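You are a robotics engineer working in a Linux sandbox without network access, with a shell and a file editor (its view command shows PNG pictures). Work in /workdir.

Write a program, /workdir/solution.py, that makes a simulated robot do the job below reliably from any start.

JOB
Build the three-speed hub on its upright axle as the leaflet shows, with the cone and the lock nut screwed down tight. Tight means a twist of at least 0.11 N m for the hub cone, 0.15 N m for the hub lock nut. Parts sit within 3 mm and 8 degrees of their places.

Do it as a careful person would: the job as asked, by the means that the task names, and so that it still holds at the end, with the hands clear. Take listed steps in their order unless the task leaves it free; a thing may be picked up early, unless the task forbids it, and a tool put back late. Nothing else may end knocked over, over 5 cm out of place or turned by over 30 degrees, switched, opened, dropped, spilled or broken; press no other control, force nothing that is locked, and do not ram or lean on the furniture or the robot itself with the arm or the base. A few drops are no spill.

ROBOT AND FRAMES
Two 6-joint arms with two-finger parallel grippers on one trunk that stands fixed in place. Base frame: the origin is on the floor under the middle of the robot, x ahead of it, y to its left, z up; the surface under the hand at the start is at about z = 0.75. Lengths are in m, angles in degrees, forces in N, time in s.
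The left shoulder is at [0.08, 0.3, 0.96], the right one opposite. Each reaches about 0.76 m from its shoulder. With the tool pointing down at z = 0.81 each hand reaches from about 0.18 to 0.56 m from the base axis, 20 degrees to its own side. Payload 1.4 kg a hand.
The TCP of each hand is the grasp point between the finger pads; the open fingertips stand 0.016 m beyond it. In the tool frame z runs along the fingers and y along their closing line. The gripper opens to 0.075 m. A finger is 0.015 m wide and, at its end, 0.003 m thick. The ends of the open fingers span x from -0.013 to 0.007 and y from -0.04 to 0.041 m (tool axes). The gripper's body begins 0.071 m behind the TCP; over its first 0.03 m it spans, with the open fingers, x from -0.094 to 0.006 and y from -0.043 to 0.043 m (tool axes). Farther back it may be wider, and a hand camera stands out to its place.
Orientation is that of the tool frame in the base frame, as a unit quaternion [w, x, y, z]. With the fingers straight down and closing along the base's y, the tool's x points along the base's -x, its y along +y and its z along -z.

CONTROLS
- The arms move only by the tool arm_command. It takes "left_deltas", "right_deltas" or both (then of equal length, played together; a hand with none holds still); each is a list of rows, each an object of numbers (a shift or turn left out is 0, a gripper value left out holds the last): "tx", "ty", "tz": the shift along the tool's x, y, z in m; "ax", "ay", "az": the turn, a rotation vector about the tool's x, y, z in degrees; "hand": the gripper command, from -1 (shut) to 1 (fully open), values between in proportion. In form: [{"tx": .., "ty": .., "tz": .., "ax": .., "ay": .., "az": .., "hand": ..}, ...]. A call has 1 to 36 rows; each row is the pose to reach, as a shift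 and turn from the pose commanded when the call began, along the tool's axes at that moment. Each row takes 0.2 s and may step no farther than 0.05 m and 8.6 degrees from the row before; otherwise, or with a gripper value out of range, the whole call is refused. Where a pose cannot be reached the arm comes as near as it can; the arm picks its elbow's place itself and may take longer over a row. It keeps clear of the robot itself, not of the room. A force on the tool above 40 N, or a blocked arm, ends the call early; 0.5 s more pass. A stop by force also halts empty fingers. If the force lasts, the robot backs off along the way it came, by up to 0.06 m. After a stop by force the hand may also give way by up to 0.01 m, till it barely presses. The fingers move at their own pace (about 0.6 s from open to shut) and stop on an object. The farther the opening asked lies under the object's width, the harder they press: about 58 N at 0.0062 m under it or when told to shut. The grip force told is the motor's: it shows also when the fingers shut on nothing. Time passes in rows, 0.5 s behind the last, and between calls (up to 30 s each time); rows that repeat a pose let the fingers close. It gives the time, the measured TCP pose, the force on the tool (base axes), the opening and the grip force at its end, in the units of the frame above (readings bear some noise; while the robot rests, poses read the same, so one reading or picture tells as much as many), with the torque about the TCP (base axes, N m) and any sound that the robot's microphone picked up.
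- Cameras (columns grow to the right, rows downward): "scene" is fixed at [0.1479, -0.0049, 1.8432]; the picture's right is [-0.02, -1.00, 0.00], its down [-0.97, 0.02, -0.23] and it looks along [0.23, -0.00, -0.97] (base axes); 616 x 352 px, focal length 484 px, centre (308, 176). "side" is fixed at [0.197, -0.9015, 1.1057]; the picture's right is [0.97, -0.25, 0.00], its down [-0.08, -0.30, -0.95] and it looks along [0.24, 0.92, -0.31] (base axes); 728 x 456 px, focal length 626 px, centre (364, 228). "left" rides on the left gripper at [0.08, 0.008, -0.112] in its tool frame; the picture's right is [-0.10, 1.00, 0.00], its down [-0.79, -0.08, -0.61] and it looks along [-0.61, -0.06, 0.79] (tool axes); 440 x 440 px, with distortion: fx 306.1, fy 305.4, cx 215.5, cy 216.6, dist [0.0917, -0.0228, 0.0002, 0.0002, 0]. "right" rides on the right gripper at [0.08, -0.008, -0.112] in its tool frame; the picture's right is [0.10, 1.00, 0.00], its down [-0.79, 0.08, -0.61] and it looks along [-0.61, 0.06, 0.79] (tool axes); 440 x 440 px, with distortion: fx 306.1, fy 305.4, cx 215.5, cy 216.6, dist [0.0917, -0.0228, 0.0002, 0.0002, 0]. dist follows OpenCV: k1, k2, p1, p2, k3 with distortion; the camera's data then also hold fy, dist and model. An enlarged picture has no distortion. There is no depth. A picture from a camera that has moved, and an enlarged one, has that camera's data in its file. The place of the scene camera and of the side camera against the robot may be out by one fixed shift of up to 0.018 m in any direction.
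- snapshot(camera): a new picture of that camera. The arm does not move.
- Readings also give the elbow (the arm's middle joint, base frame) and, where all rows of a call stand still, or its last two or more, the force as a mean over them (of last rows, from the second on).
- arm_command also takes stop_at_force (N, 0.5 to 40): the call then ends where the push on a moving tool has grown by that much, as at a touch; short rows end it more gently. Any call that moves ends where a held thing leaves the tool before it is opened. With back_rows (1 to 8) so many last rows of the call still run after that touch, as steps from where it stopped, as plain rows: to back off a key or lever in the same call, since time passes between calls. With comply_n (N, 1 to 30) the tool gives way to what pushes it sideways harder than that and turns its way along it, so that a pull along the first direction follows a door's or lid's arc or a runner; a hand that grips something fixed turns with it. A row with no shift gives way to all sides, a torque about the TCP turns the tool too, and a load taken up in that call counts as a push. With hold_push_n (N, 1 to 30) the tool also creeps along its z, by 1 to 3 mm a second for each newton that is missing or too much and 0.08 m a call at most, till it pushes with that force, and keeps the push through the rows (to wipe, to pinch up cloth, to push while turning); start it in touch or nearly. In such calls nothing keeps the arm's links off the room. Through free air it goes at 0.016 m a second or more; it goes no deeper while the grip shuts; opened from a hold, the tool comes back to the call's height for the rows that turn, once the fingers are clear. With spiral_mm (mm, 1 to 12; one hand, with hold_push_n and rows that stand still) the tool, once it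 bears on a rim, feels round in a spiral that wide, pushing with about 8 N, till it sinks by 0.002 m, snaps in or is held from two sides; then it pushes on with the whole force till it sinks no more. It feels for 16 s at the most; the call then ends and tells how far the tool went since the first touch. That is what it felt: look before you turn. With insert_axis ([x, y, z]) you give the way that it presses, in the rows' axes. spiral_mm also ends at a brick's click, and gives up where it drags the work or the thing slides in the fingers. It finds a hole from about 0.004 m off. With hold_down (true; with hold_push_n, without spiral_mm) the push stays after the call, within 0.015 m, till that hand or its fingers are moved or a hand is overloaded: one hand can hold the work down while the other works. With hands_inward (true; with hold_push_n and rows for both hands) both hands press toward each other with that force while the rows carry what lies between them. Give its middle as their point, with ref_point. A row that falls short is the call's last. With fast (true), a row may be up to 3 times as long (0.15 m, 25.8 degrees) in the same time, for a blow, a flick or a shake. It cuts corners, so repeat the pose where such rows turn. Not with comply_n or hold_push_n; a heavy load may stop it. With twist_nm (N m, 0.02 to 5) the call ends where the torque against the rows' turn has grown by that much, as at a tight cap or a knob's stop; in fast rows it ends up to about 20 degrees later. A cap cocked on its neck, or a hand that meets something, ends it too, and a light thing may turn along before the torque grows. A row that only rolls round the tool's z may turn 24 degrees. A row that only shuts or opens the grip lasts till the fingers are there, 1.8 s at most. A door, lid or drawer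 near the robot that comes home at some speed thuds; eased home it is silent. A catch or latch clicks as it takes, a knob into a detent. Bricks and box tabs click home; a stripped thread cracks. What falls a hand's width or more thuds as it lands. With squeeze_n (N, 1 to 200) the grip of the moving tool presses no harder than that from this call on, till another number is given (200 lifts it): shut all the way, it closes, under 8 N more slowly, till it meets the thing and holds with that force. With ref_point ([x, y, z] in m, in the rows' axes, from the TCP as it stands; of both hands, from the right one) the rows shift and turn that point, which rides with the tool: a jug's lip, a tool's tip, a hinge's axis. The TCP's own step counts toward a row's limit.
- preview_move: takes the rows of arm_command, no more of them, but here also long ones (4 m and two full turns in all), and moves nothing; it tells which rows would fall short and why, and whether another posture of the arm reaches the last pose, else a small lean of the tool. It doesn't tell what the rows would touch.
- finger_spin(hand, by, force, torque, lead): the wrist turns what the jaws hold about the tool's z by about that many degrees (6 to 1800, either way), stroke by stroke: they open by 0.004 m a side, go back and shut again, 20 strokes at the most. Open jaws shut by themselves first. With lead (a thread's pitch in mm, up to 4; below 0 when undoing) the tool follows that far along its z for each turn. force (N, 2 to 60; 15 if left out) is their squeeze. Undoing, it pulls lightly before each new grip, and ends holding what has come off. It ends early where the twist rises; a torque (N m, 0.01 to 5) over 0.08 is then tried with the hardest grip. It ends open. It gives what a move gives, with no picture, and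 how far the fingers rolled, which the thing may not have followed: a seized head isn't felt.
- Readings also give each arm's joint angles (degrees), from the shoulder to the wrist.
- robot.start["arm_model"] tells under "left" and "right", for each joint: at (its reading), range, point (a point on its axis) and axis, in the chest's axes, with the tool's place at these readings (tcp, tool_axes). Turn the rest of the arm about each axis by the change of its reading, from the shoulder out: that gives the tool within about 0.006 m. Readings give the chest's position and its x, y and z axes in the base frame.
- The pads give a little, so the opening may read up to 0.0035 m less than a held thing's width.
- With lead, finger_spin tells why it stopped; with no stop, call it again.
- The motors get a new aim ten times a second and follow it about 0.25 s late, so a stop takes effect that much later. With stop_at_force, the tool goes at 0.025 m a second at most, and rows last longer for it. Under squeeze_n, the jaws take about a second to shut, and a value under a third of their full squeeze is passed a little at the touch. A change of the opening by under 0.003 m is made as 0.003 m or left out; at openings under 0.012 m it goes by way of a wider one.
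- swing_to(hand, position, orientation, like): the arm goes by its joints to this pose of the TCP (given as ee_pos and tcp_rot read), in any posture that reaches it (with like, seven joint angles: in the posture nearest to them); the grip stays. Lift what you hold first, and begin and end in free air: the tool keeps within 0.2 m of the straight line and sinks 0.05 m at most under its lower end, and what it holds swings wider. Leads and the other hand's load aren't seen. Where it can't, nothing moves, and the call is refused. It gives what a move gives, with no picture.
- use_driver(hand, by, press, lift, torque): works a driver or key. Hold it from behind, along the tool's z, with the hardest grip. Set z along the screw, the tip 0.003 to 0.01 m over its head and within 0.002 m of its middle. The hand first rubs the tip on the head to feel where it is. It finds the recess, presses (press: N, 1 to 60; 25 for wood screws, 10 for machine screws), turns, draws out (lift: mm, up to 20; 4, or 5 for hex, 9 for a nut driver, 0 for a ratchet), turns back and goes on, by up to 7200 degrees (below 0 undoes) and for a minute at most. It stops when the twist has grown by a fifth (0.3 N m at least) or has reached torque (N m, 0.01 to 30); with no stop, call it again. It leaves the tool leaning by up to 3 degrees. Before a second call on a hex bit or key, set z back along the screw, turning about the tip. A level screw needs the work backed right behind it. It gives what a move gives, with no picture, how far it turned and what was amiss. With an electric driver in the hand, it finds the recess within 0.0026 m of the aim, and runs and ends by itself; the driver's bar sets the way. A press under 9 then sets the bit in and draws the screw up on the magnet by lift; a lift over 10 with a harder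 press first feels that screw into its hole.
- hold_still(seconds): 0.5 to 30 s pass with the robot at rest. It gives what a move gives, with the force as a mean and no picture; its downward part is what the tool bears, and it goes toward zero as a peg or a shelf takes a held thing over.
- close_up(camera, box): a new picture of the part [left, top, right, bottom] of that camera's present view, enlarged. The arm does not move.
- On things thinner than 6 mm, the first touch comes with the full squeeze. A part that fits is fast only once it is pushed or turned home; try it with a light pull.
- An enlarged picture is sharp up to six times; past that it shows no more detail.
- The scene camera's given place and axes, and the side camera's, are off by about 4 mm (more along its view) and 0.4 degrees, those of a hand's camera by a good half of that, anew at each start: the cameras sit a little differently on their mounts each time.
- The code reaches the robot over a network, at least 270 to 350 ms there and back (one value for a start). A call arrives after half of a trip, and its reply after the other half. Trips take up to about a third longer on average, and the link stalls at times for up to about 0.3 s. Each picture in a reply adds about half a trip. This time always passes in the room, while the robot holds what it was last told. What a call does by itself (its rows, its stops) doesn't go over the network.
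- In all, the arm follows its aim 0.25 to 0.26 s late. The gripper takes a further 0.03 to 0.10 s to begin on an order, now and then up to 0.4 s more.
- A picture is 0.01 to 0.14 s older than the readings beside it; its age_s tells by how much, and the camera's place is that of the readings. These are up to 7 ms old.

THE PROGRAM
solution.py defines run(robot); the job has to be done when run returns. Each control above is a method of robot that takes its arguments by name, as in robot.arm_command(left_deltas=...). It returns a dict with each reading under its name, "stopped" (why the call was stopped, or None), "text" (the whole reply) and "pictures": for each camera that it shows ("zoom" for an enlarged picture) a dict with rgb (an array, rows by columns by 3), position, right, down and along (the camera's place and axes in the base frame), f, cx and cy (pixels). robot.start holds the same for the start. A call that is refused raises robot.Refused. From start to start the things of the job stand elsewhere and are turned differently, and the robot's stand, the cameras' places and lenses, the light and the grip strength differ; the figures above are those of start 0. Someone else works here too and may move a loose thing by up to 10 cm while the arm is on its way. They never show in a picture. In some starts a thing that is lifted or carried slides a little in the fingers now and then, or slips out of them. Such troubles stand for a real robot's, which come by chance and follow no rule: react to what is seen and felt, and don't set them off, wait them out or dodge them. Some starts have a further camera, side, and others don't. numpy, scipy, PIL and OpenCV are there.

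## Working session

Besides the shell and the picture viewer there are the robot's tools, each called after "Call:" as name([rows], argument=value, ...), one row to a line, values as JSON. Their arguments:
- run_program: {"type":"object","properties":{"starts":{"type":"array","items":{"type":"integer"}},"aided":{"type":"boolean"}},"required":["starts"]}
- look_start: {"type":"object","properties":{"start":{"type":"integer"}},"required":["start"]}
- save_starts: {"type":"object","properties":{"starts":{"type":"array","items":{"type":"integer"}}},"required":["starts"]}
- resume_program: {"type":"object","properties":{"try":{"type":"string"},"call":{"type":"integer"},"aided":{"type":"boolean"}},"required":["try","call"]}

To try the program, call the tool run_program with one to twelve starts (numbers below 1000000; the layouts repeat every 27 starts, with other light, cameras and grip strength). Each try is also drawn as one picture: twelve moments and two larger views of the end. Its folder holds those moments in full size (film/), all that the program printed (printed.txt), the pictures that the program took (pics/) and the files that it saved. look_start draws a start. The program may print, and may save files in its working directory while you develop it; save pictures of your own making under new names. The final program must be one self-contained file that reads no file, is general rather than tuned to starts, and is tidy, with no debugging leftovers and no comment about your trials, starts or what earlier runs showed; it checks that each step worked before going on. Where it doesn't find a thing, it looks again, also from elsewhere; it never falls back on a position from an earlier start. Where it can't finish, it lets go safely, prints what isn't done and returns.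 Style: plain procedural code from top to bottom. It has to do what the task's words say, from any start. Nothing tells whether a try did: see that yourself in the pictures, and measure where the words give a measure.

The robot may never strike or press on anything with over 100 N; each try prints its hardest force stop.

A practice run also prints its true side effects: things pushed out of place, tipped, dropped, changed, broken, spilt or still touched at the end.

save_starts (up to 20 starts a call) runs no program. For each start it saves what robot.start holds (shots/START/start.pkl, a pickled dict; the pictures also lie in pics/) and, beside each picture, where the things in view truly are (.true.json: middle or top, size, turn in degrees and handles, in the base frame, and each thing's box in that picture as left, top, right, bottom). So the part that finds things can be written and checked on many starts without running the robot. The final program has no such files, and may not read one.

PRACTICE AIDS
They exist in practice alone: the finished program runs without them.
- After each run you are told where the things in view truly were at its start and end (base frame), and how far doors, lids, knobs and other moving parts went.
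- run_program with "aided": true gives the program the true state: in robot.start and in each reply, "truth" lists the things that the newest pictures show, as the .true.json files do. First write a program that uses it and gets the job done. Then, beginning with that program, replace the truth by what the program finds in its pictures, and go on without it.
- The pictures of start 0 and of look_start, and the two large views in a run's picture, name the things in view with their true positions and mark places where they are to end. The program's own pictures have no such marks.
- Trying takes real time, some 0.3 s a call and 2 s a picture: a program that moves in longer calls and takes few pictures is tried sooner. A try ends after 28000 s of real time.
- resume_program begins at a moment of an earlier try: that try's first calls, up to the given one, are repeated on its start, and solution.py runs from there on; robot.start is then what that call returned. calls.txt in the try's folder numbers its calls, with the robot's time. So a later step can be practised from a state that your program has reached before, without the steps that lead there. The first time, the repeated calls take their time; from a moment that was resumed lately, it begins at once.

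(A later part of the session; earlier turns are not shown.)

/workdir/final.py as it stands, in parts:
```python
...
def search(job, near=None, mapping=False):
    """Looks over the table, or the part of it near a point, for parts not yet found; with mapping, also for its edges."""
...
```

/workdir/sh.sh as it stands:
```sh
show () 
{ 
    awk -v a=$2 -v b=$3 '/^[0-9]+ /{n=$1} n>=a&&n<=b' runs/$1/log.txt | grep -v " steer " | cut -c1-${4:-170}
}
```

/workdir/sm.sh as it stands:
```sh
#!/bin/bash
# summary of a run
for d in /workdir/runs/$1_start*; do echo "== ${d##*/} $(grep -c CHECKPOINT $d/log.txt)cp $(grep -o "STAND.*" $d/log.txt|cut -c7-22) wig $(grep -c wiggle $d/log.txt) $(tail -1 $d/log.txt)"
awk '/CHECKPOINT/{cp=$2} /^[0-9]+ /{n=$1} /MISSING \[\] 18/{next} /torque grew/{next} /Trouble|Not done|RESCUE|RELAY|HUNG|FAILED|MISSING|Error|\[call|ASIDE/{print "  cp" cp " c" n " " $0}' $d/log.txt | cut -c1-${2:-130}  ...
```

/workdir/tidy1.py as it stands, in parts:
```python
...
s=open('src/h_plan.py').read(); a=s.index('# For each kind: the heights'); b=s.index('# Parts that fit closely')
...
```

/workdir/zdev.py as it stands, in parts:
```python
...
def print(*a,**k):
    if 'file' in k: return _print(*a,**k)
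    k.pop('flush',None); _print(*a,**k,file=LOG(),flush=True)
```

Call:
run_program(starts=[308,309,310,311,312,313,314,316,317,318,320,323])

```text
start 308: the program ran to its end; ended at 2453 s after 1575 calls; force stops 0; side effects: none; picture: runs/044_start308/film.png
truly, at the start (base frame, m): large hub ball cage middle [0.463, -0.236, 0.753], turned 37.0 degrees; sprocket driver middle [0.401, -0.052, 0.762], turned -86.0 degrees; brass ball ring middle [0.619, 0.203, 0.756], turned -27.0 degrees; red clutch spring middle [0.312, 0.082, 0.754], turned 167.0 degrees; sliding clutch middle [0.401, 0.078, 0.754], turned -118.0 degrees; planet carrier middle [0.34, 0.183, 0.764], turned -55.0 degrees; toothed gear ring middle [0.533, -0.295, 0.771], turned 1.0 degrees; pawl plate middle [0.452, 0.21, 0.759], turned -24.0 degrees; hub shell middle [0.491, -0.393, 0.792], turned 167.0 degrees; small hub ball cage middle [0.354, -0.314, 0.753], turned 150.0 degrees; green axle spacer middle [0.591, 0.049, 0.754], turned -141.0 degrees; planet gear middle [0.337, -0.238, 0.756], turned 172.0 degrees; planet gear middle [0.375, 0.306, 0.756], turned -27.0 degrees; planet gear middle [0.46, 0.296, 0.756], turned -134.0 degrees; blue pawl middle [0.458, -0.089, 0.755], turned -100.0 degrees; blue pawl middle [0.54, 0.056, 0.755], turned -88.0 degrees
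truly, at the end (base frame, m): large hub ball cage middle [0.495, -0.005, 0.782], turned 40.0 degrees; sprocket driver middle [0.495, -0.005, 0.793], turned -103.0 degrees; brass ball ring middle [0.495, -0.005, 0.795], turned -22.0 degrees; red clutch spring middle [0.495, -0.005, 0.81], turned -169.0 degrees; sliding clutch middle [0.495, -0.005, 0.819], turned -81.0 degrees; planet carrier middle [0.495, -0.005, 0.836], turned 78.0 degrees; toothed gear ring middle [0.494, -0.005, 0.822], turned 24.0 degrees; pawl plate middle [0.495, -0.005, 0.851], turned -163.0 degrees; hub shell middle [0.495, -0.005, 0.835], turned -158.0 degrees; small hub ball cage middle [0.495, -0.005, 0.876], turned 174.0 degrees; green axle spacer middle [0.495, -0.005, 0.895], turned -137.0 degrees; planet gear middle [0.504, 0.006, 0.837], turned 12.0 degrees; planet gear middle [0.499, -0.019, 0.837], turned 75.0 degrees; planet gear middle [0.481, -0.003, 0.837], turned -136.0 degrees; blue pawl middle [0.482, -0.015, 0.855], turned -162.0 degrees; hub cone middle [0.495, -0.005, 0.886], turned 155.0 degrees

start 309: the program ran to its end; ended at 2356 s after 1451 calls; force stops 0; side effects: none; picture: runs/044_start309/film.png
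truly, at the start (base frame, m): large hub ball cage middle [0.332, 0.053, 0.753], turned 111.0 degrees; sprocket driver middle [0.294, -0.015, 0.762], turned 5.0 degrees; brass ball ring middle [0.252, 0.181, 0.756], turned 127.0 degrees; red clutch spring middle [0.42, 0.404, 0.754], turned 103.0 degrees; sliding clutch middle [0.264, 0.3, 0.754], turned 85.0 degrees; planet carrier middle [0.434, -0.039, 0.764], turned 91.0 degrees; toothed gear ring middle [0.376, -0.132, 0.771], turned 16.0 degrees; pawl plate middle [0.547, 0.219, 0.759], turned -21.0 degrees; hub shell middle [0.273, -0.255, 0.792], turned 178.0 degrees; small hub ball cage middle [0.376, 0.068, 0.753], turned -172.0 degrees; green axle spacer middle [0.543, 0.151, 0.754], turned 10.0 degrees; planet gear middle [0.331, 0.344, 0.756], turned -42.0 degrees; planet gear middle [0.38, 0.129, 0.756], turned 99.0 degrees; blue pawl middle [0.517, -0.08, 0.755], turned 21.0 degrees; blue pawl middle [0.478, -0.361, 0.755], turned -62.0 degrees; hub cone middle [0.406, -0.206, 0.755], turned -144.0 degrees
truly, at the end (base frame, m): large hub ball cage middle [0.445, 0.095, 0.782], turned 143.0 degrees; sprocket driver middle [0.445, 0.095, 0.793], turned -30.0 degrees; brass ball ring middle [0.444, 0.095, 0.795], turned -160.0 degrees; sliding clutch middle [0.445, 0.095, 0.819], turned 28.0 degrees; planet carrier middle [0.445, 0.095, 0.836], turned 170.0 degrees; toothed gear ring middle [0.444, 0.096, 0.822], turned 62.0 degrees; pawl plate middle [0.445, 0.095, 0.851], turned 170.0 degrees; hub shell middle [0.445, 0.095, 0.835], turned 132.0 degrees; small hub ball cage middle [0.445, 0.095, 0.876], turned 174.0 degrees; green axle spacer middle [0.445, 0.095, 0.895], turned 34.0 degrees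; planet gear middle [0.442, 0.081, 0.837], turned -134.0 degrees; blue pawl middle [0.428, 0.093, 0.855], turned 170.0 degrees; hub cone middle [0.445, 0.095, 0.886], turned -116.0 degrees; hub lock nut middle [0.445, 0.095, 0.903], turned 174.0 degrees; stabiliser nut middle [0.045, -0.47, 0.754], turned 180.0 degrees

start 310: the program ran to its end; ended at 2149 s after 1362 calls; force stops 0; side effects: none; picture: runs/044_start310/film.png
truly, at the start (base frame, m): large hub ball cage middle [0.28, 0.127, 0.753], turned 50.0 degrees; sprocket driver middle [0.473, 0.281, 0.762], turned 93.0 degrees; brass ball ring middle [0.628, 0.334, 0.756], turned -153.0 degrees; red clutch spring middle [0.414, 0.104, 0.754], turned 58.0 degrees; sliding clutch middle [0.352, 0.288, 0.754], turned -142.0 degrees; planet carrier middle [0.557, 0.127, 0.764], turned 84.0 degrees; toothed gear ring middle [0.438, -0.195, 0.771], turned -10.0 degrees; pawl plate middle [0.3, -0.005, 0.759], turned 135.0 degrees; hub shell middle [0.272, -0.138, 0.792], turned 94.0 degrees; small hub ball cage middle [0.556, 0.04, 0.753], turned 53.0 degrees; green axle spacer middle [0.426, -0.083, 0.754], turned 11.0 degrees; planet gear middle [0.504, 0.033, 0.756], turned -8.0 degrees; planet gear middle [0.46, -0.137, 0.756], turned -144.0 degrees; planet gear middle [0.423, 0.063, 0.756], turned -78.0 degrees; blue pawl middle [0.35, 0.107, 0.755], turned -41.0 degrees; blue pawl middle [0.338, -0.134, 0.755], turned 94.0 degrees
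truly, at the end (base frame, m): large hub ball cage middle [0.445, -0.005, 0.782], turned -1.0 degrees; sprocket driver middle [0.445, -0.005, 0.793], turned 83.0 degrees; brass ball ring middle [0.444, -0.005, 0.795], turned -163.0 degrees; red clutch spring middle [0.445, -0.005, 0.81], turned 73.0 degrees; sliding clutch middle [0.445, -0.005, 0.819], turned -161.0 degrees; planet carrier middle [0.445, -0.005, 0.836], turned 128.0 degrees; toothed gear ring middle [0.445, -0.005, 0.822], turned -1.0 degrees; pawl plate middle [0.445, -0.005, 0.851], turned 9.0 degrees; hub shell middle [0.445, -0.005, 0.835], turned 81.0 degrees; small hub ball cage middle [0.445, -0.005, 0.876], turned 61.0 degrees; green axle spacer middle [0.446, -0.005, 0.895], turned -54.0 degrees; planet gear middle [0.443, 0.009, 0.837], turned -43.0 degrees; planet gear middle [0.433, -0.013, 0.837], turned -62.0 degrees; planet gear middle [0.458, -0.011, 0.837], turned 164.0 degrees; blue pawl middle [0.459, 0.003, 0.855], turned 10.0 degrees; blue pawl middle [0.431, -0.013, 0.855], turned -169.0 degrees

start 311: the program ran to its end; ended at 2296 s after 1428 calls; force stops 0; side effects: none; picture: runs/044_start311/film.png
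truly, at the start (base frame, m): large hub ball cage middle [0.584, 0.028, 0.753], turned -162.0 degrees; sprocket driver middle [0.533, 0.26, 0.762], turned 148.0 degrees; brass ball ring middle [0.541, 0.157, 0.756], turned 127.0 degrees; red clutch spring middle [0.393, 0.12, 0.754], turned -100.0 degrees; sliding clutch middle [0.433, 0.231, 0.754], turned 8.0 degrees; planet carrier middle [0.494, 0.388, 0.764], turned -142.0 degrees; toothed gear ring middle [0.362, -0.157, 0.771], turned -145.0 degrees; pawl plate middle [0.511, -0.186, 0.759], turned 121.0 degrees; hub shell middle [0.695, -0.235, 0.792], turned -102.0 degrees; small hub ball cage middle [0.608, -0.234, 0.753], turned -164.0 degrees; green axle spacer middle [0.546, -0.024, 0.754], turned -176.0 degrees; planet gear middle [0.432, 0.385, 0.756], turned -160.0 degrees; planet gear middle [0.273, -0.005, 0.756], turned 23.0 degrees; planet gear middle [0.381, 0.163, 0.756], turned 2.0 degrees; blue pawl middle [0.466, -0.066, 0.755], turned 30.0 degrees; blue pawl middle [0.383, -0.091, 0.755], turned 100.0 degrees
truly, at the end (base frame, m): large hub ball cage middle [0.495, 0.045, 0.782], turned -121.0 degrees; sprocket driver middle [0.495, 0.045, 0.793], turned 129.0 degrees; brass ball ring middle [0.494, 0.045, 0.795], turned 126.0 degrees; red clutch spring middle [0.495, 0.045, 0.81], turned -100.0 degrees; sliding clutch middle [0.495, 0.045, 0.819], turned -57.0 degrees; planet carrier middle [0.495, 0.045, 0.836], turned 89.0 degrees; toothed gear ring middle [0.494, 0.045, 0.822], turned -145.0 degrees; pawl plate middle [0.495, 0.045, 0.851], turned -30.0 degrees; hub shell middle [0.495, 0.045, 0.835], turned -75.0 degrees; small hub ball cage middle [0.495, 0.045, 0.876],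 turned -146.0 degrees; green axle spacer middle [0.495, 0.046, 0.895], turned 170.0 degrees; planet gear middle [0.501, 0.032, 0.837], turned -51.0 degrees; planet gear middle [0.502, 0.057, 0.837], turned -93.0 degrees; blue pawl middle [0.479, 0.048, 0.855], turned 151.0 degrees; blue pawl middle [0.511, 0.042, 0.855], turned -30.0 degrees; hub cone middle [0.495, 0.045, 0.886], turned 140.0 degrees

start 312: the program ran to its end; ended at 2840 s after 1840 calls; force stops 0; side effects: none; picture: runs/044_start312/film.png
truly, at the start (base frame, m): large hub ball cage middle [0.401, 0.252, 0.753], turned 78.0 degrees; sprocket driver middle [0.525, 0.262, 0.762], turned -45.0 degrees; brass ball ring middle [0.482, 0.412, 0.756], turned -78.0 degrees; red clutch spring middle [0.557, -0.055, 0.754], turned -97.0 degrees; sliding clutch middle [0.441, 0.189, 0.754], turned 161.0 degrees; planet carrier middle [0.26, 0.028, 0.764], turned -176.0 degrees; toothed gear ring middle [0.435, -0.161, 0.771], turned -44.0 degrees; pawl plate middle [0.417, -0.236, 0.759], turned -72.0 degrees; hub shell middle [0.262, -0.071, 0.792], turned 85.0 degrees; small hub ball cage middle [0.494, 0.141, 0.753], turned 75.0 degrees; green axle spacer middle [0.314, 0.073, 0.754], turned 107.0 degrees; planet gear middle [0.389, 0.136, 0.756], turned -5.0 degrees; blue pawl middle [0.497, -0.236, 0.755], turned -5.0 degrees; blue pawl middle [0.568, 0.046, 0.755], turned 31.0 degrees; hub cone middle [0.659, -0.344, 0.755], turned 129.0 degrees; hub lock nut middle [0.612, -0.26, 0.754], turned -39.0 degrees
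truly, at the end (base frame, m): large hub ball cage middle [0.445, 0.045, 0.782], turned 74.0 degrees; sprocket driver middle [0.445, 0.045, 0.793], turned -52.0 degrees; brass ball ring middle [0.445, 0.045, 0.795], turned -99.0 degrees; sliding clutch middle [0.445, 0.045, 0.819], turned -134.0 degrees; toothed gear ring middle [0.444, 0.045, 0.822], turned -43.0 degrees; pawl plate middle [0.445, 0.045, 0.851], turned 158.0 degrees; hub shell middle [0.445, 0.045, 0.835], turned 129.0 degrees; small hub ball cage middle [0.445, 0.045, 0.876], turned 80.0 degrees; green axle spacer middle [0.445, 0.044, 0.895], turned 142.0 degrees; planet gear middle [0.436, 0.056, 0.837], turned 118.0 degrees; planet gear middle [0.439, 0.032, 0.837], turned 10.0 degrees; blue pawl middle [0.429, 0.045, 0.855], turned 159.0 degrees; hub cone middle [0.445, 0.045, 0.886], turned 164.0 degrees; hub lock nut middle [0.445, 0.045, 0.903], turned -31.0 degrees

start 313: the program ran to its end; ended at 2299 s after 1458 calls; force stops 0; side effects: none; picture: runs/044_start313/film.png
truly, at the start (base frame, m): large hub ball cage middle [0.478, 0.412, 0.753], turned -156.0 degrees; sprocket driver middle [0.615, 0.176, 0.762], turned -51.0 degrees; brass ball ring middle [0.575, 0.348, 0.756], turned 111.0 degrees; red clutch spring middle [0.403, -0.107, 0.754], turned 5.0 degrees; sliding clutch middle [0.535, 0.158, 0.754], turned 160.0 degrees; planet carrier middle [0.591, -0.119, 0.764], turned -124.0 degrees; toothed gear ring middle [0.555, -0.013, 0.771], turned -69.0 degrees; pawl plate middle [0.626, -0.306, 0.759], turned 175.0 degrees; hub shell middle [0.348, -0.185, 0.792], turned -6.0 degrees; small hub ball cage middle [0.584, -0.232, 0.753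], turned 138.0 degrees; green axle spacer middle [0.291, 0.018, 0.754], turned 156.0 degrees; planet gear middle [0.342, 0.005, 0.756], turned 156.0 degrees; planet gear middle [0.423, 0.123, 0.756], turned -80.0 degrees; planet gear middle [0.402, 0.324, 0.756], turned -153.0 degrees; blue pawl middle [0.538, -0.262, 0.755], turned 169.0 degrees; hub cone middle [0.385, 0.156, 0.755], turned -172.0 degrees
truly, at the end (base frame, m): large hub ball cage middle [0.495, 0.045, 0.782], turned 174.0 degrees; sprocket driver middle [0.495, 0.045, 0.793], turned -59.0 degrees; brass ball ring middle [0.494, 0.045, 0.795], turned 104.0 degrees; sliding clutch middle [0.495, 0.045, 0.819], turned -170.0 degrees; planet carrier middle [0.495, 0.045, 0.836], turned -100.0 degrees; toothed gear ring middle [0.494, 0.044, 0.822], turned -81.0 degrees; pawl plate middle [0.494, 0.045, 0.851], turned 20.0 degrees; hub shell middle [0.494, 0.045, 0.835], turned 5.0 degrees; small hub ball cage middle [0.495, 0.045, 0.876], turned 155.0 degrees; green axle spacer middle [0.495, 0.045, 0.895], turned -164.0 degrees; planet gear middle [0.485, 0.034, 0.837], turned 170.0 degrees; planet gear middle [0.509, 0.043, 0.837], turned 86.0 degrees; planet gear middle [0.489, 0.058, 0.837], turned 131.0 degrees; hub cone middle [0.495, 0.045, 0.886], turned -169.0 degrees; hub lock nut middle [0.495, 0.045, 0.903], turned -1.0 degrees

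start 314: the program ran to its end; ended at 2523 s after 1643 calls; force stops 0; side effects: none; picture: runs/044_start314/film.png
truly, at the start (base frame, m): large hub ball cage middle [0.357, -0.014, 0.753], turned 100.0 degrees; sprocket driver middle [0.485, 0.12, 0.762], turned 82.0 degrees; brass ball ring middle [0.494, 0.225, 0.756], turned 113.0 degrees; red clutch spring middle [0.394, 0.197, 0.754], turned 53.0 degrees; sliding clutch middle [0.421, 0.263, 0.754], turned -8.0 degrees; planet carrier middle [0.295, 0.071, 0.764], turned -57.0 degrees; toothed gear ring middle [0.42, -0.208, 0.771], turned -92.0 degrees; pawl plate middle [0.338, -0.087, 0.759], turned 66.0 degrees; hub shell middle [0.342, -0.309, 0.792], turned 178.0 degrees; small hub ball cage middle [0.452, -0.318, 0.753], turned 57.0 degrees; green axle spacer middle [0.236, -0.042, 0.754], turned -34.0 degrees; planet gear middle [0.568, -0.124, 0.756], turned 91.0 degrees; planet gear middle [0.384, 0.406, 0.756], turned 42.0 degrees; planet gear middle [0.576, 0.011, 0.756], turned -161.0 degrees; blue pawl middle [0.635, -0.32, 0.755], turned -147.0 degrees; blue pawl middle [0.275, 0.006, 0.755], turned -135.0 degrees
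truly, at the end (base frame, m): large hub ball cage middle [0.445, -0.005, 0.782], turned 80.0 degrees; sprocket driver middle [0.445, -0.005, 0.793], turned 88.0 degrees; brass ball ring middle [0.445, -0.005, 0.795], turned 83.0 degrees; red clutch spring middle [0.445, -0.005, 0.81], turned 53.0 degrees; sliding clutch middle [0.445, -0.005, 0.819], turned -36.0 degrees; planet carrier middle [0.445, -0.005, 0.836], turned 12.0 degrees; toothed gear ring middle [0.445, -0.005, 0.822], turned -83.0 degrees; pawl plate middle [0.445, -0.005, 0.851], turned 11.0 degrees; hub shell middle [0.445, -0.005, 0.835], turned -154.0 degrees; small hub ball cage middle [0.445, -0.005, 0.876], turned 76.0 degrees; green axle spacer middle [0.445, -0.005, 0.895], turned 38.0 degrees; planet gear middle [0.459, -0.009, 0.837], turned -119.0 degrees; planet gear middle [0.435, -0.015, 0.837], turned 77.0 degrees; blue pawl middle [0.459, 0.003, 0.855], turned 12.0 degrees; blue pawl middle [0.431, -0.014, 0.855], turned -169.0 degrees; hub cone middle [0.445, -0.005, 0.886], turned -119.0 degrees

start 316: the program ran to its end; ended at 2183 s after 1306 calls; force stops 0; side effects: none; picture: runs/044_start316/film.png
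truly, at the start (base frame, m): large hub ball cage middle [0.279, 0.044, 0.753], turned -15.0 degrees; sprocket driver middle [0.446, 0.224, 0.762], turned -44.0 degrees; brass ball ring middle [0.464, 0.388, 0.756], turned -19.0 degrees; red clutch spring middle [0.622, -0.049, 0.754], turned 4.0 degrees; sliding clutch middle [0.589, 0.123, 0.754], turned 92.0 degrees; planet carrier middle [0.63, 0.042, 0.764], turned 8.0 degrees; toothed gear ring middle [0.406, -0.135, 0.771], turned -180.0 degrees; pawl plate middle [0.492, -0.179, 0.759], turned 71.0 degrees; hub shell middle [0.505, -0.091, 0.793], turned -36.0 degrees; small hub ball cage middle [0.412, -0.288, 0.753], turned 151.0 degrees; green axle spacer middle [0.626, -0.215, 0.754], turned 152.0 degrees; planet gear middle [0.356, -0.175, 0.756], turned 151.0 degrees; planet gear middle [0.355, -0.062, 0.756], turned -125.0 degrees; planet gear middle [0.557, 0.052, 0.756], turned 135.0 degrees; blue pawl middle [0.315, -0.333, 0.755], turned 70.0 degrees; hub cone middle [0.551, -0.32, 0.755], turned -25.0 degrees
truly, at the end (base frame, m): sprocket driver middle [0.495, -0.005, 0.793], turned -55.0 degrees; brass ball ring middle [0.495, -0.005, 0.795], turned -55.0 degrees; red clutch spring middle [0.495, -0.005, 0.81], turned -19.0 degrees; sliding clutch middle [0.495, -0.005, 0.819], turned 98.0 degrees; planet carrier middle [0.495, -0.005, 0.836], turned -44.0 degrees; toothed gear ring middle [0.495, -0.005, 0.822], turned 175.0 degrees; pawl plate middle [0.495, -0.005, 0.851], turned -162.0 degrees; hub shell middle [0.495, -0.005, 0.835], turned -41.0 degrees; small hub ball cage middle [0.495, -0.005, 0.876], turned 179.0 degrees; green axle spacer middle [0.494, -0.005, 0.895],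 turned 172.0 degrees; planet gear middle [0.481, -0.001, 0.837], turned 108.0 degrees; planet gear middle [0.505, 0.005, 0.837], turned 151.0 degrees; planet gear middle [0.498, -0.019, 0.837], turned -90.0 degrees; blue pawl middle [0.482, -0.015, 0.855], turned -162.0 degrees; hub cone middle [0.495, -0.005, 0.886], turned 2.0 degrees; hub lock nut middle [0.495, -0.005, 0.903], turned -22.0 degrees

start 317: the program ran to its end; ended at 2301 s after 1426 calls; force stops 0; side effects: none; picture: runs/044_start317/film.png
truly, at the start (base frame, m): large hub ball cage middle [0.342, 0.313, 0.753], turned -101.0 degrees; sprocket driver middle [0.302, -0.049, 0.762], turned 14.0 degrees; brass ball ring middle [0.442, 0.249, 0.756], turned 169.0 degrees; red clutch spring middle [0.384, -0.105, 0.754], turned -150.0 degrees; sliding clutch middle [0.391, 0.023, 0.754], turned -26.0 degrees; planet carrier middle [0.573, 0.347, 0.764], turned -72.0 degrees; toothed gear ring middle [0.283, 0.04, 0.771], turned 138.0 degrees; pawl plate middle [0.421, -0.305, 0.759], turned 48.0 degrees; hub shell middle [0.56, -0.386, 0.792], turned 118.0 degrees; small hub ball cage middle [0.463, -0.077, 0.753], turned 20.0 degrees; green axle spacer middle [0.518, -0.121, 0.754], turned 115.0 degrees; planet gear middle [0.392, 0.131, 0.756], turned 48.0 degrees; blue pawl middle [0.432, 0.167, 0.755], turned 76.0 degrees; blue pawl middle [0.467, -0.15, 0.755], turned 148.0 degrees; hub cone middle [0.521, 0.02, 0.755], turned 143.0 degrees; hub lock nut middle [0.363, -0.319, 0.754], turned -149.0 degrees
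truly, at the end (base frame, m): large hub ball cage middle [0.445, -0.005, 0.782], turned -122.0 degrees; sprocket driver middle [0.445, -0.005, 0.793], turned -25.0 degrees; brass ball ring middle [0.445, -0.005, 0.795], turned 143.0 degrees; red clutch spring middle [0.445, -0.005, 0.81], turned -173.0 degrees; sliding clutch middle [0.445, -0.005, 0.819], turned -92.0 degrees; planet carrier middle [0.445, -0.005, 0.836], turned 154.0 degrees; toothed gear ring middle [0.445, -0.004, 0.822], turned 96.0 degrees; pawl plate middle [0.445, -0.005, 0.851], turned 154.0 degrees; hub shell middle [0.445, -0.005, 0.835], turned 144.0 degrees; small hub ball cage middle [0.445, -0.005, 0.876], turned -56.0 degrees; green axle spacer middle [0.446, -0.005, 0.895], turned 110.0 degrees; planet gear middle [0.459, -0.004, 0.837], turned -98.0 degrees; planet gear middle [0.437, 0.007, 0.837], turned -125.0 degrees; planet gear middle [0.438, -0.017, 0.837], turned -175.0 degrees; blue pawl middle [0.429, -0.003, 0.855], turned 153.0 degrees; blue pawl middle [0.461, -0.007, 0.855], turned -24.0 degrees

start 318: the program ran to its end; ended at 2557 s after 1517 calls; force stops 0; side effects: none; picture: runs/044_start318/film.png
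truly, at the start (base frame, m): large hub ball cage middle [0.372, 0.281, 0.753], turned -174.0 degrees; sprocket driver middle [0.455, -0.041, 0.762], turned -85.0 degrees; brass ball ring middle [0.483, 0.526, 0.756], turned -15.0 degrees; red clutch spring middle [0.514, 0.109, 0.754], turned 60.0 degrees; sliding clutch middle [0.505, 0.406, 0.754], turned -121.0 degrees; planet carrier middle [0.445, 0.171, 0.764], turned -3.0 degrees; toothed gear ring middle [0.257, -0.173, 0.771], turned -115.0 degrees; pawl plate middle [0.367, 0.21, 0.759], turned 175.0 degrees; hub shell middle [0.552, -0.169, 0.792], turned 6.0 degrees; small hub ball cage middle [0.365, -0.158, 0.753], turned -39.0 degrees; green axle spacer middle [0.446, -0.173, 0.754], turned -59.0 degrees; planet gear middle [0.403, 0.459, 0.756], turned 4.0 degrees; planet gear middle [0.541, 0.454, 0.756], turned 106.0 degrees; planet gear middle [0.458, 0.271, 0.756], turned 68.0 degrees; blue pawl middle [0.555, 0.142, 0.755], turned 101.0 degrees; blue pawl middle [0.41, 0.266, 0.755], turned -9.0 degrees
truly, at the end (base frame, m): large hub ball cage middle [0.445, 0.095, 0.782], turned 179.0 degrees; sprocket driver middle [0.445, 0.095, 0.793], turned -57.0 degrees; brass ball ring middle [0.445, 0.095, 0.795], turned -111.0 degrees; red clutch spring middle [0.445, 0.095, 0.81], turned 130.0 degrees; planet carrier middle [0.445, 0.095, 0.836], turned 19.0 degrees; toothed gear ring middle [0.445, 0.095, 0.822], turned -158.0 degrees; pawl plate middle [0.445, 0.095, 0.851], turned 18.0 degrees; hub shell middle [0.445, 0.095, 0.835], turned 22.0 degrees; small hub ball cage middle [0.445, 0.095, 0.876], turned 12.0 degrees; green axle spacer middle [0.445, 0.094, 0.895], turned -51.0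 degrees; planet gear middle [0.436, 0.084, 0.837], turned 133.0 degrees; blue pawl middle [0.458, 0.104, 0.855], turned 18.0 degrees; blue pawl middle [0.432, 0.085, 0.855], turned -160.0 degrees; hub cone middle [0.445, 0.095, 0.886], turned 120.0 degrees; hub lock nut middle [0.445, 0.095, 0.903], turned -174.0 degrees

start 320: the program ran to its end; ended at 2186 s after 1342 calls; force stops 0; side effects: none; picture: runs/044_start320/film.png
truly, at the start (base frame, m): large hub ball cage middle [0.622, 0.083, 0.753], turned 122.0 degrees; sprocket driver middle [0.662, 0.405, 0.762], turned 2.0 degrees; brass ball ring middle [0.546, 0.45, 0.756], turned 117.0 degrees; red clutch spring middle [0.548, -0.007, 0.754], turned -47.0 degrees; sliding clutch middle [0.367, 0.234, 0.754], turned 107.0 degrees; planet carrier middle [0.386, 0.305, 0.764], turned -134.0 degrees; toothed gear ring middle [0.454, 0.207, 0.771], turned -76.0 degrees; pawl plate middle [0.399, 0.002, 0.759], turned -141.0 degrees; hub shell middle [0.527, -0.276, 0.792], turned 7.0 degrees; small hub ball cage middle [0.61, -0.077, 0.753], turned -65.0 degrees; green axle spacer middle [0.448, -0.079, 0.754], turned 22.0 degrees; planet gear middle [0.452, 0.304, 0.756], turned -30.0 degrees; planet gear middle [0.451, 0.123, 0.756], turned -116.0 degrees; planet gear middle [0.317, 0.449, 0.756], turned 164.0 degrees; blue pawl middle [0.313, 0.021, 0.755], turned 44.0 degrees; blue pawl middle [0.503, 0.032, 0.755], turned 93.0 degrees
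truly, at the end (base frame, m): large hub ball cage middle [0.495, 0.095, 0.782], turned 139.0 degrees; sprocket driver middle [0.495, 0.095, 0.793], turned -25.0 degrees; red clutch spring middle [0.495, 0.095, 0.81], turned -41.0 degrees; sliding clutch middle [0.495, 0.095, 0.819], turned 138.0 degrees; planet carrier middle [0.495, 0.095, 0.836], turned -145.0 degrees; toothed gear ring middle [0.494, 0.095, 0.822], turned -81.0 degrees; pawl plate middle [0.495, 0.095, 0.851], turned -24.0 degrees; hub shell middle [0.495, 0.095, 0.835], turned 42.0 degrees; small hub ball cage middle [0.495, 0.095, 0.876], turned -51.0 degrees; green axle spacer middle [0.496, 0.095, 0.895], turned 55.0 degrees; planet gear middle [0.48, 0.094, 0.837], turned -26.0 degrees; planet gear middle [0.503, 0.083, 0.837], turned 13.0 degrees; planet gear middle [0.501, 0.108, 0.837], turned -6.0 degrees; blue pawl middle [0.511, 0.094, 0.855], turned -22.0 degrees; blue pawl middle [0.478, 0.097, 0.855], turned 156.0 degrees; hub cone middle [0.495, 0.095, 0.886], turned 143.0 degrees

start 323: the program ran to its end; ended at 2472 s after 1539 calls; force stops 0; side effects: none; picture: runs/044_start323/film.png
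truly, at the start (base frame, m): large hub ball cage middle [0.317, 0.11, 0.753], turned 28.0 degrees; sprocket driver middle [0.564, 0.336, 0.762], turned 45.0 degrees; brass ball ring middle [0.373, 0.208, 0.756], turned -10.0 degrees; red clutch spring middle [0.538, 0.121, 0.754], turned -157.0 degrees; sliding clutch middle [0.53, -0.082, 0.754], turned 31.0 degrees; planet carrier middle [0.409, -0.092, 0.764], turned 105.0 degrees; toothed gear ring middle [0.347, -0.183, 0.771], turned -138.0 degrees; pawl plate middle [0.44, 0.086, 0.759], turned 128.0 degrees; hub shell middle [0.552, -0.397, 0.792], turned -34.0 degrees; small hub ball cage middle [0.529, -0.169, 0.753], turned 120.0 degrees; green axle spacer middle [0.731, -0.271, 0.754], turned -27.0 degrees; planet gear middle [0.601, -0.14, 0.756], turned 31.0 degrees; planet gear middle [0.355, 0.268, 0.756], turned -51.0 degrees; planet gear middle [0.5, 0.071, 0.756], turned -22.0 degrees; blue pawl middle [0.296, -0.073, 0.755], turned -40.0 degrees; blue pawl middle [0.428, -0.209, 0.755], turned 17.0 degrees
truly, at the end (base frame, m): large hub ball cage middle [0.495, -0.005, 0.782], turned -7.0 degrees; sprocket driver middle [0.495, -0.005, 0.793], turned 17.0 degrees; brass ball ring middle [0.495, -0.005, 0.795], turned -15.0 degrees; red clutch spring middle [0.495, -0.005, 0.81], turned -150.0 degrees; sliding clutch middle [0.495, -0.005, 0.819], turned 22.0 degrees; planet carrier middle [0.495, -0.005, 0.836], turned 84.0 degrees; toothed gear ring middle [0.495, -0.005, 0.822], turned -143.0 degrees; pawl plate middle [0.495, -0.005, 0.851], turned -36.0 degrees; hub shell middle [0.495, -0.005, 0.835], turned 3.0 degrees; small hub ball cage middle [0.495, -0.005, 0.876], turned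 124.0 degrees; green axle spacer middle [0.494, -0.005, 0.895], turned 37.0 degrees; planet gear middle [0.48, -0.003, 0.837], turned 9.0 degrees; planet gear middle [0.503, 0.006, 0.837], turned -144.0 degrees; planet gear middle [0.5, -0.018, 0.837], turned 168.0 degrees; blue pawl middle [0.51, -0.01, 0.855], turned -34.0 degrees; blue pawl middle [0.479, -0.001, 0.855], turned 146.0 degrees
```

```bash
cd /workdir; ./sm.sh 044 150 22 | grep -v "RELAY blue pawl"; for d in runs/044_*; do echo -n "${d##*t} $(tail -2 $d/log.txt | head -1 | cut -c1-22); "; done
```

```text
== 044_start308 19cp [496.2 -6.91] wig 7 calls 1575 wall 2114 in calls 1741 cpu 195
== 044_start309 19cp [449.13 87.64] wig 16 calls 1451 wall 2256 in calls 1905 cpu 181
  cp10 c699    [call 700 arm_command] stopped=stopped in row 4 (left hand): the held thing left the tool; the commanded pose is now the measured one [
  cp10 c699 Trouble: the pawl plate slipped out of the fingers.
== 044_start310 19cp [450.65 -8.13] wig 0 calls 1362 wall 1886 in calls 1516 cpu 184
  cp1 c157 Trouble: the sprocket driver is not where it lay.
== 044_start311 19cp [488.96 41.29] wig 9 calls 1428 wall 2025 in calls 1681 cpu 175
== 044_start312 19cp [448.07 33.93] wig 2 calls 1840 wall 2436 in calls 2041 cpu 218
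  cp2 c296 Trouble: the brass ball ring does not sit right in the fingers.
     x2
== 044_start313 19cp [500.4 61.12] wig 6 calls 1458 wall 2001 in calls 1645 cpu 181
== 044_start314 19cp [436.88 -5.28] wig 9 calls 1643 wall 2242 in calls 1882 cpu 191
  cp2 c309 Trouble: the brass ball ring does not sit right in the fingers.
== 044_start316 19cp [488.73 0.81] wig 0 calls 1306 wall 1884 in calls 1535 cpu 167
== 044_start317 19cp [445.31 -16.44] wig 2 calls 1426 wall 1971 in calls 1615 cpu 178
  cp15 c1031 1031 1521 RELAY hub cone left 50 260 4.0 [320. 3.56] 7.03
== 044_start318 19cp [438.68 107.48] wig 3 calls 1517 wall 2183 in calls 1826 cpu 179
  cp1 c161 Trouble: the sprocket driver is not where it lay.
  cp2 c302 Trouble: the brass ball ring does not sit right in the fingers.
== 044_start320 19cp [482.95 95.93] wig 3 calls 1342 wall 1950 in calls 1588 cpu 180
== 044_start323 19cp [491.57 2.92] wig 2 calls 1539 wall 2084 in calls 1710 cpu 188
  cp1 c190    [call 192 arm_command] stopped=stopped in row 3 (left hand): the held thing left the tool; the commanded pose is now the measured one ['
  cp1 c190 Trouble: the sprocket driver slipped out of the fingers.
  cp4 c371 371 544 RELAY sliding clutch right 10 90 4.0 [360. 2.92] inf
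  cp9 c732    [call 733 arm_command] stopped=stopped in row 4 (right hand): the held thing left the tool; the commanded pose is now the measured one [
  cp9 c732 Trouble: the gear ring slipped out of the fingers.
  cp16 c1255 1255 1914 RELAY green spacer right 50 0 4.0 [360. 2.92] 6.67
  cp17 c1500    [call 1501 arm_command] stopped=stopped in row 3 (left hand): the held thing left the tool; the commanded pose is now the measured one
308 The hub is built and s; 309 The hub is built and s; 310 The hub is built and s; 311 The hub is built and s; 312 The hub is built and s; 313 The hub is built and s; 314 The hub is built and s; 316 The hub is built and s; 317 The hub is built and s; 318 The hub is built and s; 320 The hub is built and s; 323 The hub is built and s; 
```

```bash
cd /workdir; cat > t81.py <<'EOF'
import glob,re,sys
for f in sorted(glob.glob('runs/%s_*/log.txt'%sys.argv[1])):
    L=open(f).read().split('\n'); out=[]; S=[]; H=None
    for i,l in enumerate(L):
        if ' swing ' in l: S=[]
        h=re.search(r' hub (hub cone|lock nut) \[(.*?)\]',l)
        m=re.search(r'stroke (\S+) \[(.*?)\] \[.*?\] \S+ \[(.*?)\] (.*)',l)
        if m: S.append([round(float(m[1])),float(m[2].split(',')[2]),'T' if 'torque' in m[4] else '-',H,None])
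        if h:
            v=[float(x) for x in h[2].split()]; H=v[4]; Z=v[2]
            if S and S[-1][4] is None: S[-1][4]=round((H-S[-1][3]+180)%360-180)
        if re.match('CHECKPOINT 1[68] ',l): out.append('%d strokes %s z%.1f'%(len(S),' '.join('%d/%s(%.2f%s)'%(s[0],s[4],s[1],s[2]) for s in S[-2:]),Z))
    print(f[14:17],' | '.join(out))
EOF
python3 t81.py 044; . ./sh.sh; show 044_start312 268 300 170; show 044_start318 280 304 170
```

```text
268 389 hand left brass ball ring 0.58 [-0.39 0.2 0.12 -0.02 -0.01 0.]
270 389 measure [0.2 -0.1 0. 0. -0. 0. -0. 0.8 -1.1 -0.4 -0.1 0.3 0.3 -0.1 0.3 -0.2 -0.2 0.1] [0.58 0.7 0.47 0.59 0. 0.54]
270 389 line up [2.1 -1.72 2.07 0.31 0.17 0.]
274 396 measure [0.2 -0.2 -0. -0.1 0. -0. 0.2 1.1 -1. -0.5 -0.3 0.4 0.4 -0.1 0.1 -0.1 -0.2 -0.1] [0.58 0.69 0.48 0.57 0. 0.55]
274 396 line up [-0.33 -0.11 0.51 0.41 0.19 0.]
279 403 lower 49.4 [1. 0.5 55.7 2.6] [0.3 -0.9 54.7 1.1] [0.8 -0.8 54.7 2.5] [1.3 -0.9 53.9 2.9] [1.2 -1.5 53.6 4.8]
281 404 hand left brass ball ring 0.46 [-0.27 0.31 0.7 0.85 2.17 -0.]
283 404 measure [-0.4 -0.3 -0. 0. 0. -0. 0.5 0.9 -1.3 -0.5 -0.4 0.7 0.2 -0.1 0.2 -0.1 -0.2 0.6] [0.42 0.68 0.47 0.62 0. 0.55]
283 404 line up [1.88 -1.34 1.31 -0.7 -1.87 -0.]
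288 414 measure [0.4 -0.4 -0. 0. 0.1 -0. 0.1 1.3 -0.9 -0.4 -0.4 0.4 0.3 -0.1 0. -0.1 0. 0.] [0.4 0.59 0.47 0.6 0. 0.55]
288 414 line up [0.38 -0. -0.83 -0.01 -0.17 -0.]
295 423 lower 49.4 [-0.1 -0.1 55.1 0.8] [0.6 -0.8 54.4 1.7] [1.1 -1.3 54.3 3.8] [2.7 0.1 52.9 3.5] [2.6 -1.5 51.4 6.4] [3.9 -1.3 50.6 4.5] [4.4 -1.4 49.5 5.3]
296 423 hand left brass ball ring 0.57 [-4.59 1.71 0.13 4.78 22.13 -0.29]
Trouble: the brass ball ring does not sit right in the fingers.
300 434 adrift left False [-3.13 4.3 -10.59 1.41 1.41 -0.04]
280 432 hand left brass ball ring 0.47 [-3.59 1.15 1.09 2.21 7.51 0.11]
282 432 measure [2.5 -1.5 -0.6 -0.2 0.7 0. 1. 0.3 -1.7 -0.6 -0.2 0.5 0.5 -0. 0. 0. -0.1 0.1] [0.53 0.64 0.55 0.66 0. 0.59] REFIT from [0.75 0.3 -1.7] [0.45 0.65 0.55 0.27
282 432 line up [1.14 -0.01 0.82 -2.54 -7.89 -0.3]
288 445 measure [0.3 -0. 0.3 0.4 -0.7 -0. 0.4 0.2 -2.2 -0.9 -0.5 0.4 0.5 0. -0.4 0. -0.1 0.1] [0.48 0.59 0.52 0.59 0. 0.61]
288 445 line up [1.16 -0.03 0.26 -0.22 0.38 0.]
294 456 measure [0.3 -0.1 -0.1 -0.1 0.1 -0. 0.2 0.2 -1.8 -0.8 -0.3 0.7 0.5 -0. 0. 0. -0. -0.] [0.46 0.58 0.52 0.59 0. 0.62]
294 456 line up [0.03 0.04 -0.27 0.1 0.42 -0.]
300 465 lower 49.4 [-0.2 -0. 55. 1.9] [0.3 0.1 53.4 0.8] [1.7 0.5 53.3 3.1] [1.8 -0.4 52.4 4.8] [2.2 -0.6 51.8 5.8] [3.2 -0.2 50.5 6.8]
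302 466 hand left brass ball ring 0.45 [-2.63 0.68 3.24 0.78 3.1 0.]
Trouble: the brass ball ring does not sit right in the fingers.Traceback (most recent call last):
  File "/workdir/t81.py", line 11, in <module>
    if S and S[-1][4] is None: S[-1][4]=round((H-S[-1][3]+180)%360-180)
                                               ~^~~~~~~~~
TypeError: unsupported operand type(s) for -: 'float' and 'NoneType'
```

```bash
cd /workdir; sed -i 's/S=\[\]; H=None/S=[]; H=0/; s/m=re.search(r.stroke (\\S+)/m=re.search(r'"'"'^\\d+ \\d+ stroke (\\S+)/' t81.py; python3 t81.py 044; python3 t81.py 042
```

```text
308 13 strokes -22/-22(0.03T) -16/-16(-0.04T) z129.8 | 20 strokes -12/-12(-0.02T) -4/-5(-0.11T) z148.2
309 11 strokes -130/-130(-0.05T) -22/-22(-0.09T) z129.5 | 19 strokes -107/-107(0.00T) -6/-7(-0.16T) z148.3
310 11 strokes -98/-98(-0.11T) -25/-25(-0.04T) z129.7 | 20 strokes -33/-33(-0.02T) -8/-9(-0.11T) z148.3
311 13 strokes -42/-42(-0.06T) -5/-5(-0.06T) z129.7 | 20 strokes -48/-48(-0.08T) -6/-7(-0.15T) z148.2
312 11 strokes -132/-132(-0.07T) -22/-22(-0.03T) z129.6 | 20 strokes -15/-13(-0.03T) -4/-4(-0.13T) z148.3
313 12 strokes -37/-37(-0.03T) -1/-1(-0.04T) z129.7 | 20 strokes -48/-48(-0.04T) -9/-8(-0.02T) z148.2
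314 11 strokes -130/-130(-0.07T) -21/-21(-0.06T) z129.7 | 20 strokes -13/-13(-0.13T) -4/-4(-0.15T) z148.3
316 13 strokes -29/-29(-0.15T) -32/-32(-0.02T) z129.7 | 20 strokes -63/-63(0.03T) -7/-8(-0.15T) z148.3
317 11 strokes -112/-112(-0.11T) -5/-5(-0.13T) z129.6 | 20 strokes -14/-14(-0.08T) -7/-7(-0.08T) z148.2
318 11 strokes -145/-145(-0.03T) -3/-3(-0.03T) z129.8 | 20 strokes -31/-31(-0.06T) -9/-10(-0.11T) z148.3
320 11 strokes -98/-98(-0.10T) -14/-14(-0.07T) z129.7 | 19 strokes -111/-112(-0.12T) -4/-4(-0.07T) z148.3
323 13 strokes -16/-16(-0.05T) -4/-4(-0.08T) z129.8 | 22 strokes -5/-6(-0.12T) -3/-4(-0.17T) z148.2
300 11 strokes -116/-116(-0.13T) -8/-8(-0.10T) z129.6 | 20 strokes -22/-22(0.01T) -5/-6(-0.14T) z148.2
301 11 strokes -108/-108(-0.15T) -1/-1(-0.15T) z129.8 | 20 strokes -33/-33(-0.11T) -5/-5(-0.15T) z148.3
302 11 strokes -126/-126(-0.10T) -18/-18(-0.11T) z129.7 | 20 strokes -19/-17(0.02T) -2/-2(-0.01T) z148.2
303 11 strokes -96/-96(-0.02T) -14/-14(-0.09T) z129.9 | 19 strokes -105/-105(0.02T) -5/-5(-0.07T) z148.3
304 11 strokes -147/-147(-0.07T) -3/-3(-0.05T) z129.6 | 20 strokes -39/-39(-0.03T) -4/-5(-0.19T) z148.4
305 11 strokes -128/-128(-0.07T) -19/-19(0.04T) z129.7 | 20 strokes -14/-13(-0.07T) -4/-5(-0.11T) z148.3
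306 11 strokes -131/-131(-0.05T) -23/-23(-0.05T) z129.7 | 19 strokes -110/-110(-0.14T) -6/-6(-0.09T) z148.2
307 11 strokes -120/-120(-0.08T) -13/-13(-0.14T) z129.7 | 20 strokes -28/-27(0.00T) -6/-6(-0.14T) z148.2
315 11 strokes -111/-111(-0.11T) -24/-24(-0.13T) z129.6 | 20 strokes -7/-8(-0.04T) -6/-5(-0.03T) z148.3
319 11 strokes -96/-96(-0.18T) -12/-12(-0.08T) z129.6 | 20 strokes -14/-14(0.00T) -10/-11(-0.03T) z148.1
321 13 strokes -36/-36(0.07T) -1/-1(-0.01T) z129.7 | 20 strokes -6/-7(-0.13T) -7/-8(-0.05T) z148.1
322 15 strokes -44/-44(0.02T) -7/-7(-0.20T) z129.8
```

```bash
cd /workdir; grep -ln "twist_nm\|finger_spin" *.py | tr '\n' ' '; grep -l "crack" runs/*/log.txt runs/*/printed.txt 2>/dev/null | head; grep -n "twist_nm" x*.py e*.py | cut -c1-220 | head; grep -h "TWISTS =" src_0*/h_plan.py
```

```text
final.py solution.py x6.py x6.py:14:        stop=stroke(job,way,part,first,last,squeeze,LEAD,**(dict(twist_nm=torque) if torque else {}))
TWISTS = {CONE.name: 0.2, NUT.name: 0.26}
TWISTS = {CONE.name: 0.2, NUT.name: 0.26}
TWISTS = {CONE.name: 0.2, NUT.name: 0.26}
TWISTS = {CONE.name: 0.2, NUT.name: 0.26}
TWISTS = {CONE.name: 0.2, NUT.name: 0.26}
TWISTS = {CONE.name: 0.2, NUT.name: 0.26}
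TWISTS = {CONE.name: 0.2, NUT.name: 0.26}
```

```bash
cd /workdir; cat x6.py; grep -l "def probe\|torque) if torque" runs/*/solution.py | head; grep CHECKPOINT runs/044_start313/log.txt runs/044_start316/log.txt | grep -E " (15|16|17|18) "
```

```text
def test(job,part,plan):
    way,kind=choose_swing(job,part),part.kind; at=None; plan=list(plan)
    part.pose=pose((*job.stand[:2,3],TABLE+(129 if kind is CONE else 150.5)),(0,0,heading(part.pose[:,0])))
    for _ in range(22):
        if not plan: break
        squeeze,torque,limit=plan[0]
        if at is None:
            straddle(job,way,part,way.high-15); at=way.high-15
        look_at_hub(job,way.arm,part,1.5,30)
        first=way.high-((way.high-heading(part.pose[:,0]))%60 if kind is NUT else 0)
        last=first-min(limit,120 if first-way.low>=120 else first-way.low)
        swing(way.arm,part,way.pitch,at,first)
        print('TRY',kind.name,squeeze,torque,first,last)
        stop=stroke(job,way,part,first,last,squeeze,LEAD,**(dict(twist_nm=torque) if torque else {}))
        at=yaw_of(way.arm.aim)
        if stop or kind is CONE or limit<100: plan.pop(0)
    leave_hub(job,way.arm)
def run(robot):
    cv2.setNumThreads(1)
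    robot=Tap(robot); NOTE['robot']=robot; t0=time.time()
    try:
        job=restore(robot,'/workdir/runs/021_start0/cp_18.pkl')
        cone,nut=fitted(job,CONE)[0],fitted(job,NUT)[0]
        test(job,cone,[(16,0.15,60),(16,0.2,60),(35,0.2,60),(35,0.3,60),(35,0.3,60)])
        test(job,nut,[(25,0.2,120),(25,0.2,60),(35,0.3,60),(35,0.3,60),(50,0.5,60),(58,0.8,60),(58,1.2,60)])
        test(job,cone,[(58,0.5,60),(58,0.8,60),(58,0,40)])
    except Exception: print(traceback.format_exc()[-700:])
    print('calls',robot.n,'wall',round(time.time()-t0),'in calls',round(robot.wall),'cpu',round(process_time()) if 0 else 0)
runs/022_start0/solution.py
runs/044_start313/log.txt:CHECKPOINT 15 call 1063 t 1540.7
runs/044_start313/log.txt:CHECKPOINT 16 call 1216 t 1832.5
runs/044_start313/log.txt:CHECKPOINT 17 call 1266 t 1903.4
runs/044_start313/log.txt:CHECKPOINT 18 call 1454 t 2288.4
runs/044_start316/log.txt:CHECKPOINT 15 call 916 t 1399.2
runs/044_start316/log.txt:CHECKPOINT 16 call 1052 t 1681.1
runs/044_start316/log.txt:CHECKPOINT 17 call 1090 t 1737.4
runs/044_start316/log.txt:CHECKPOINT 18 call 1302 t 2172.6
```

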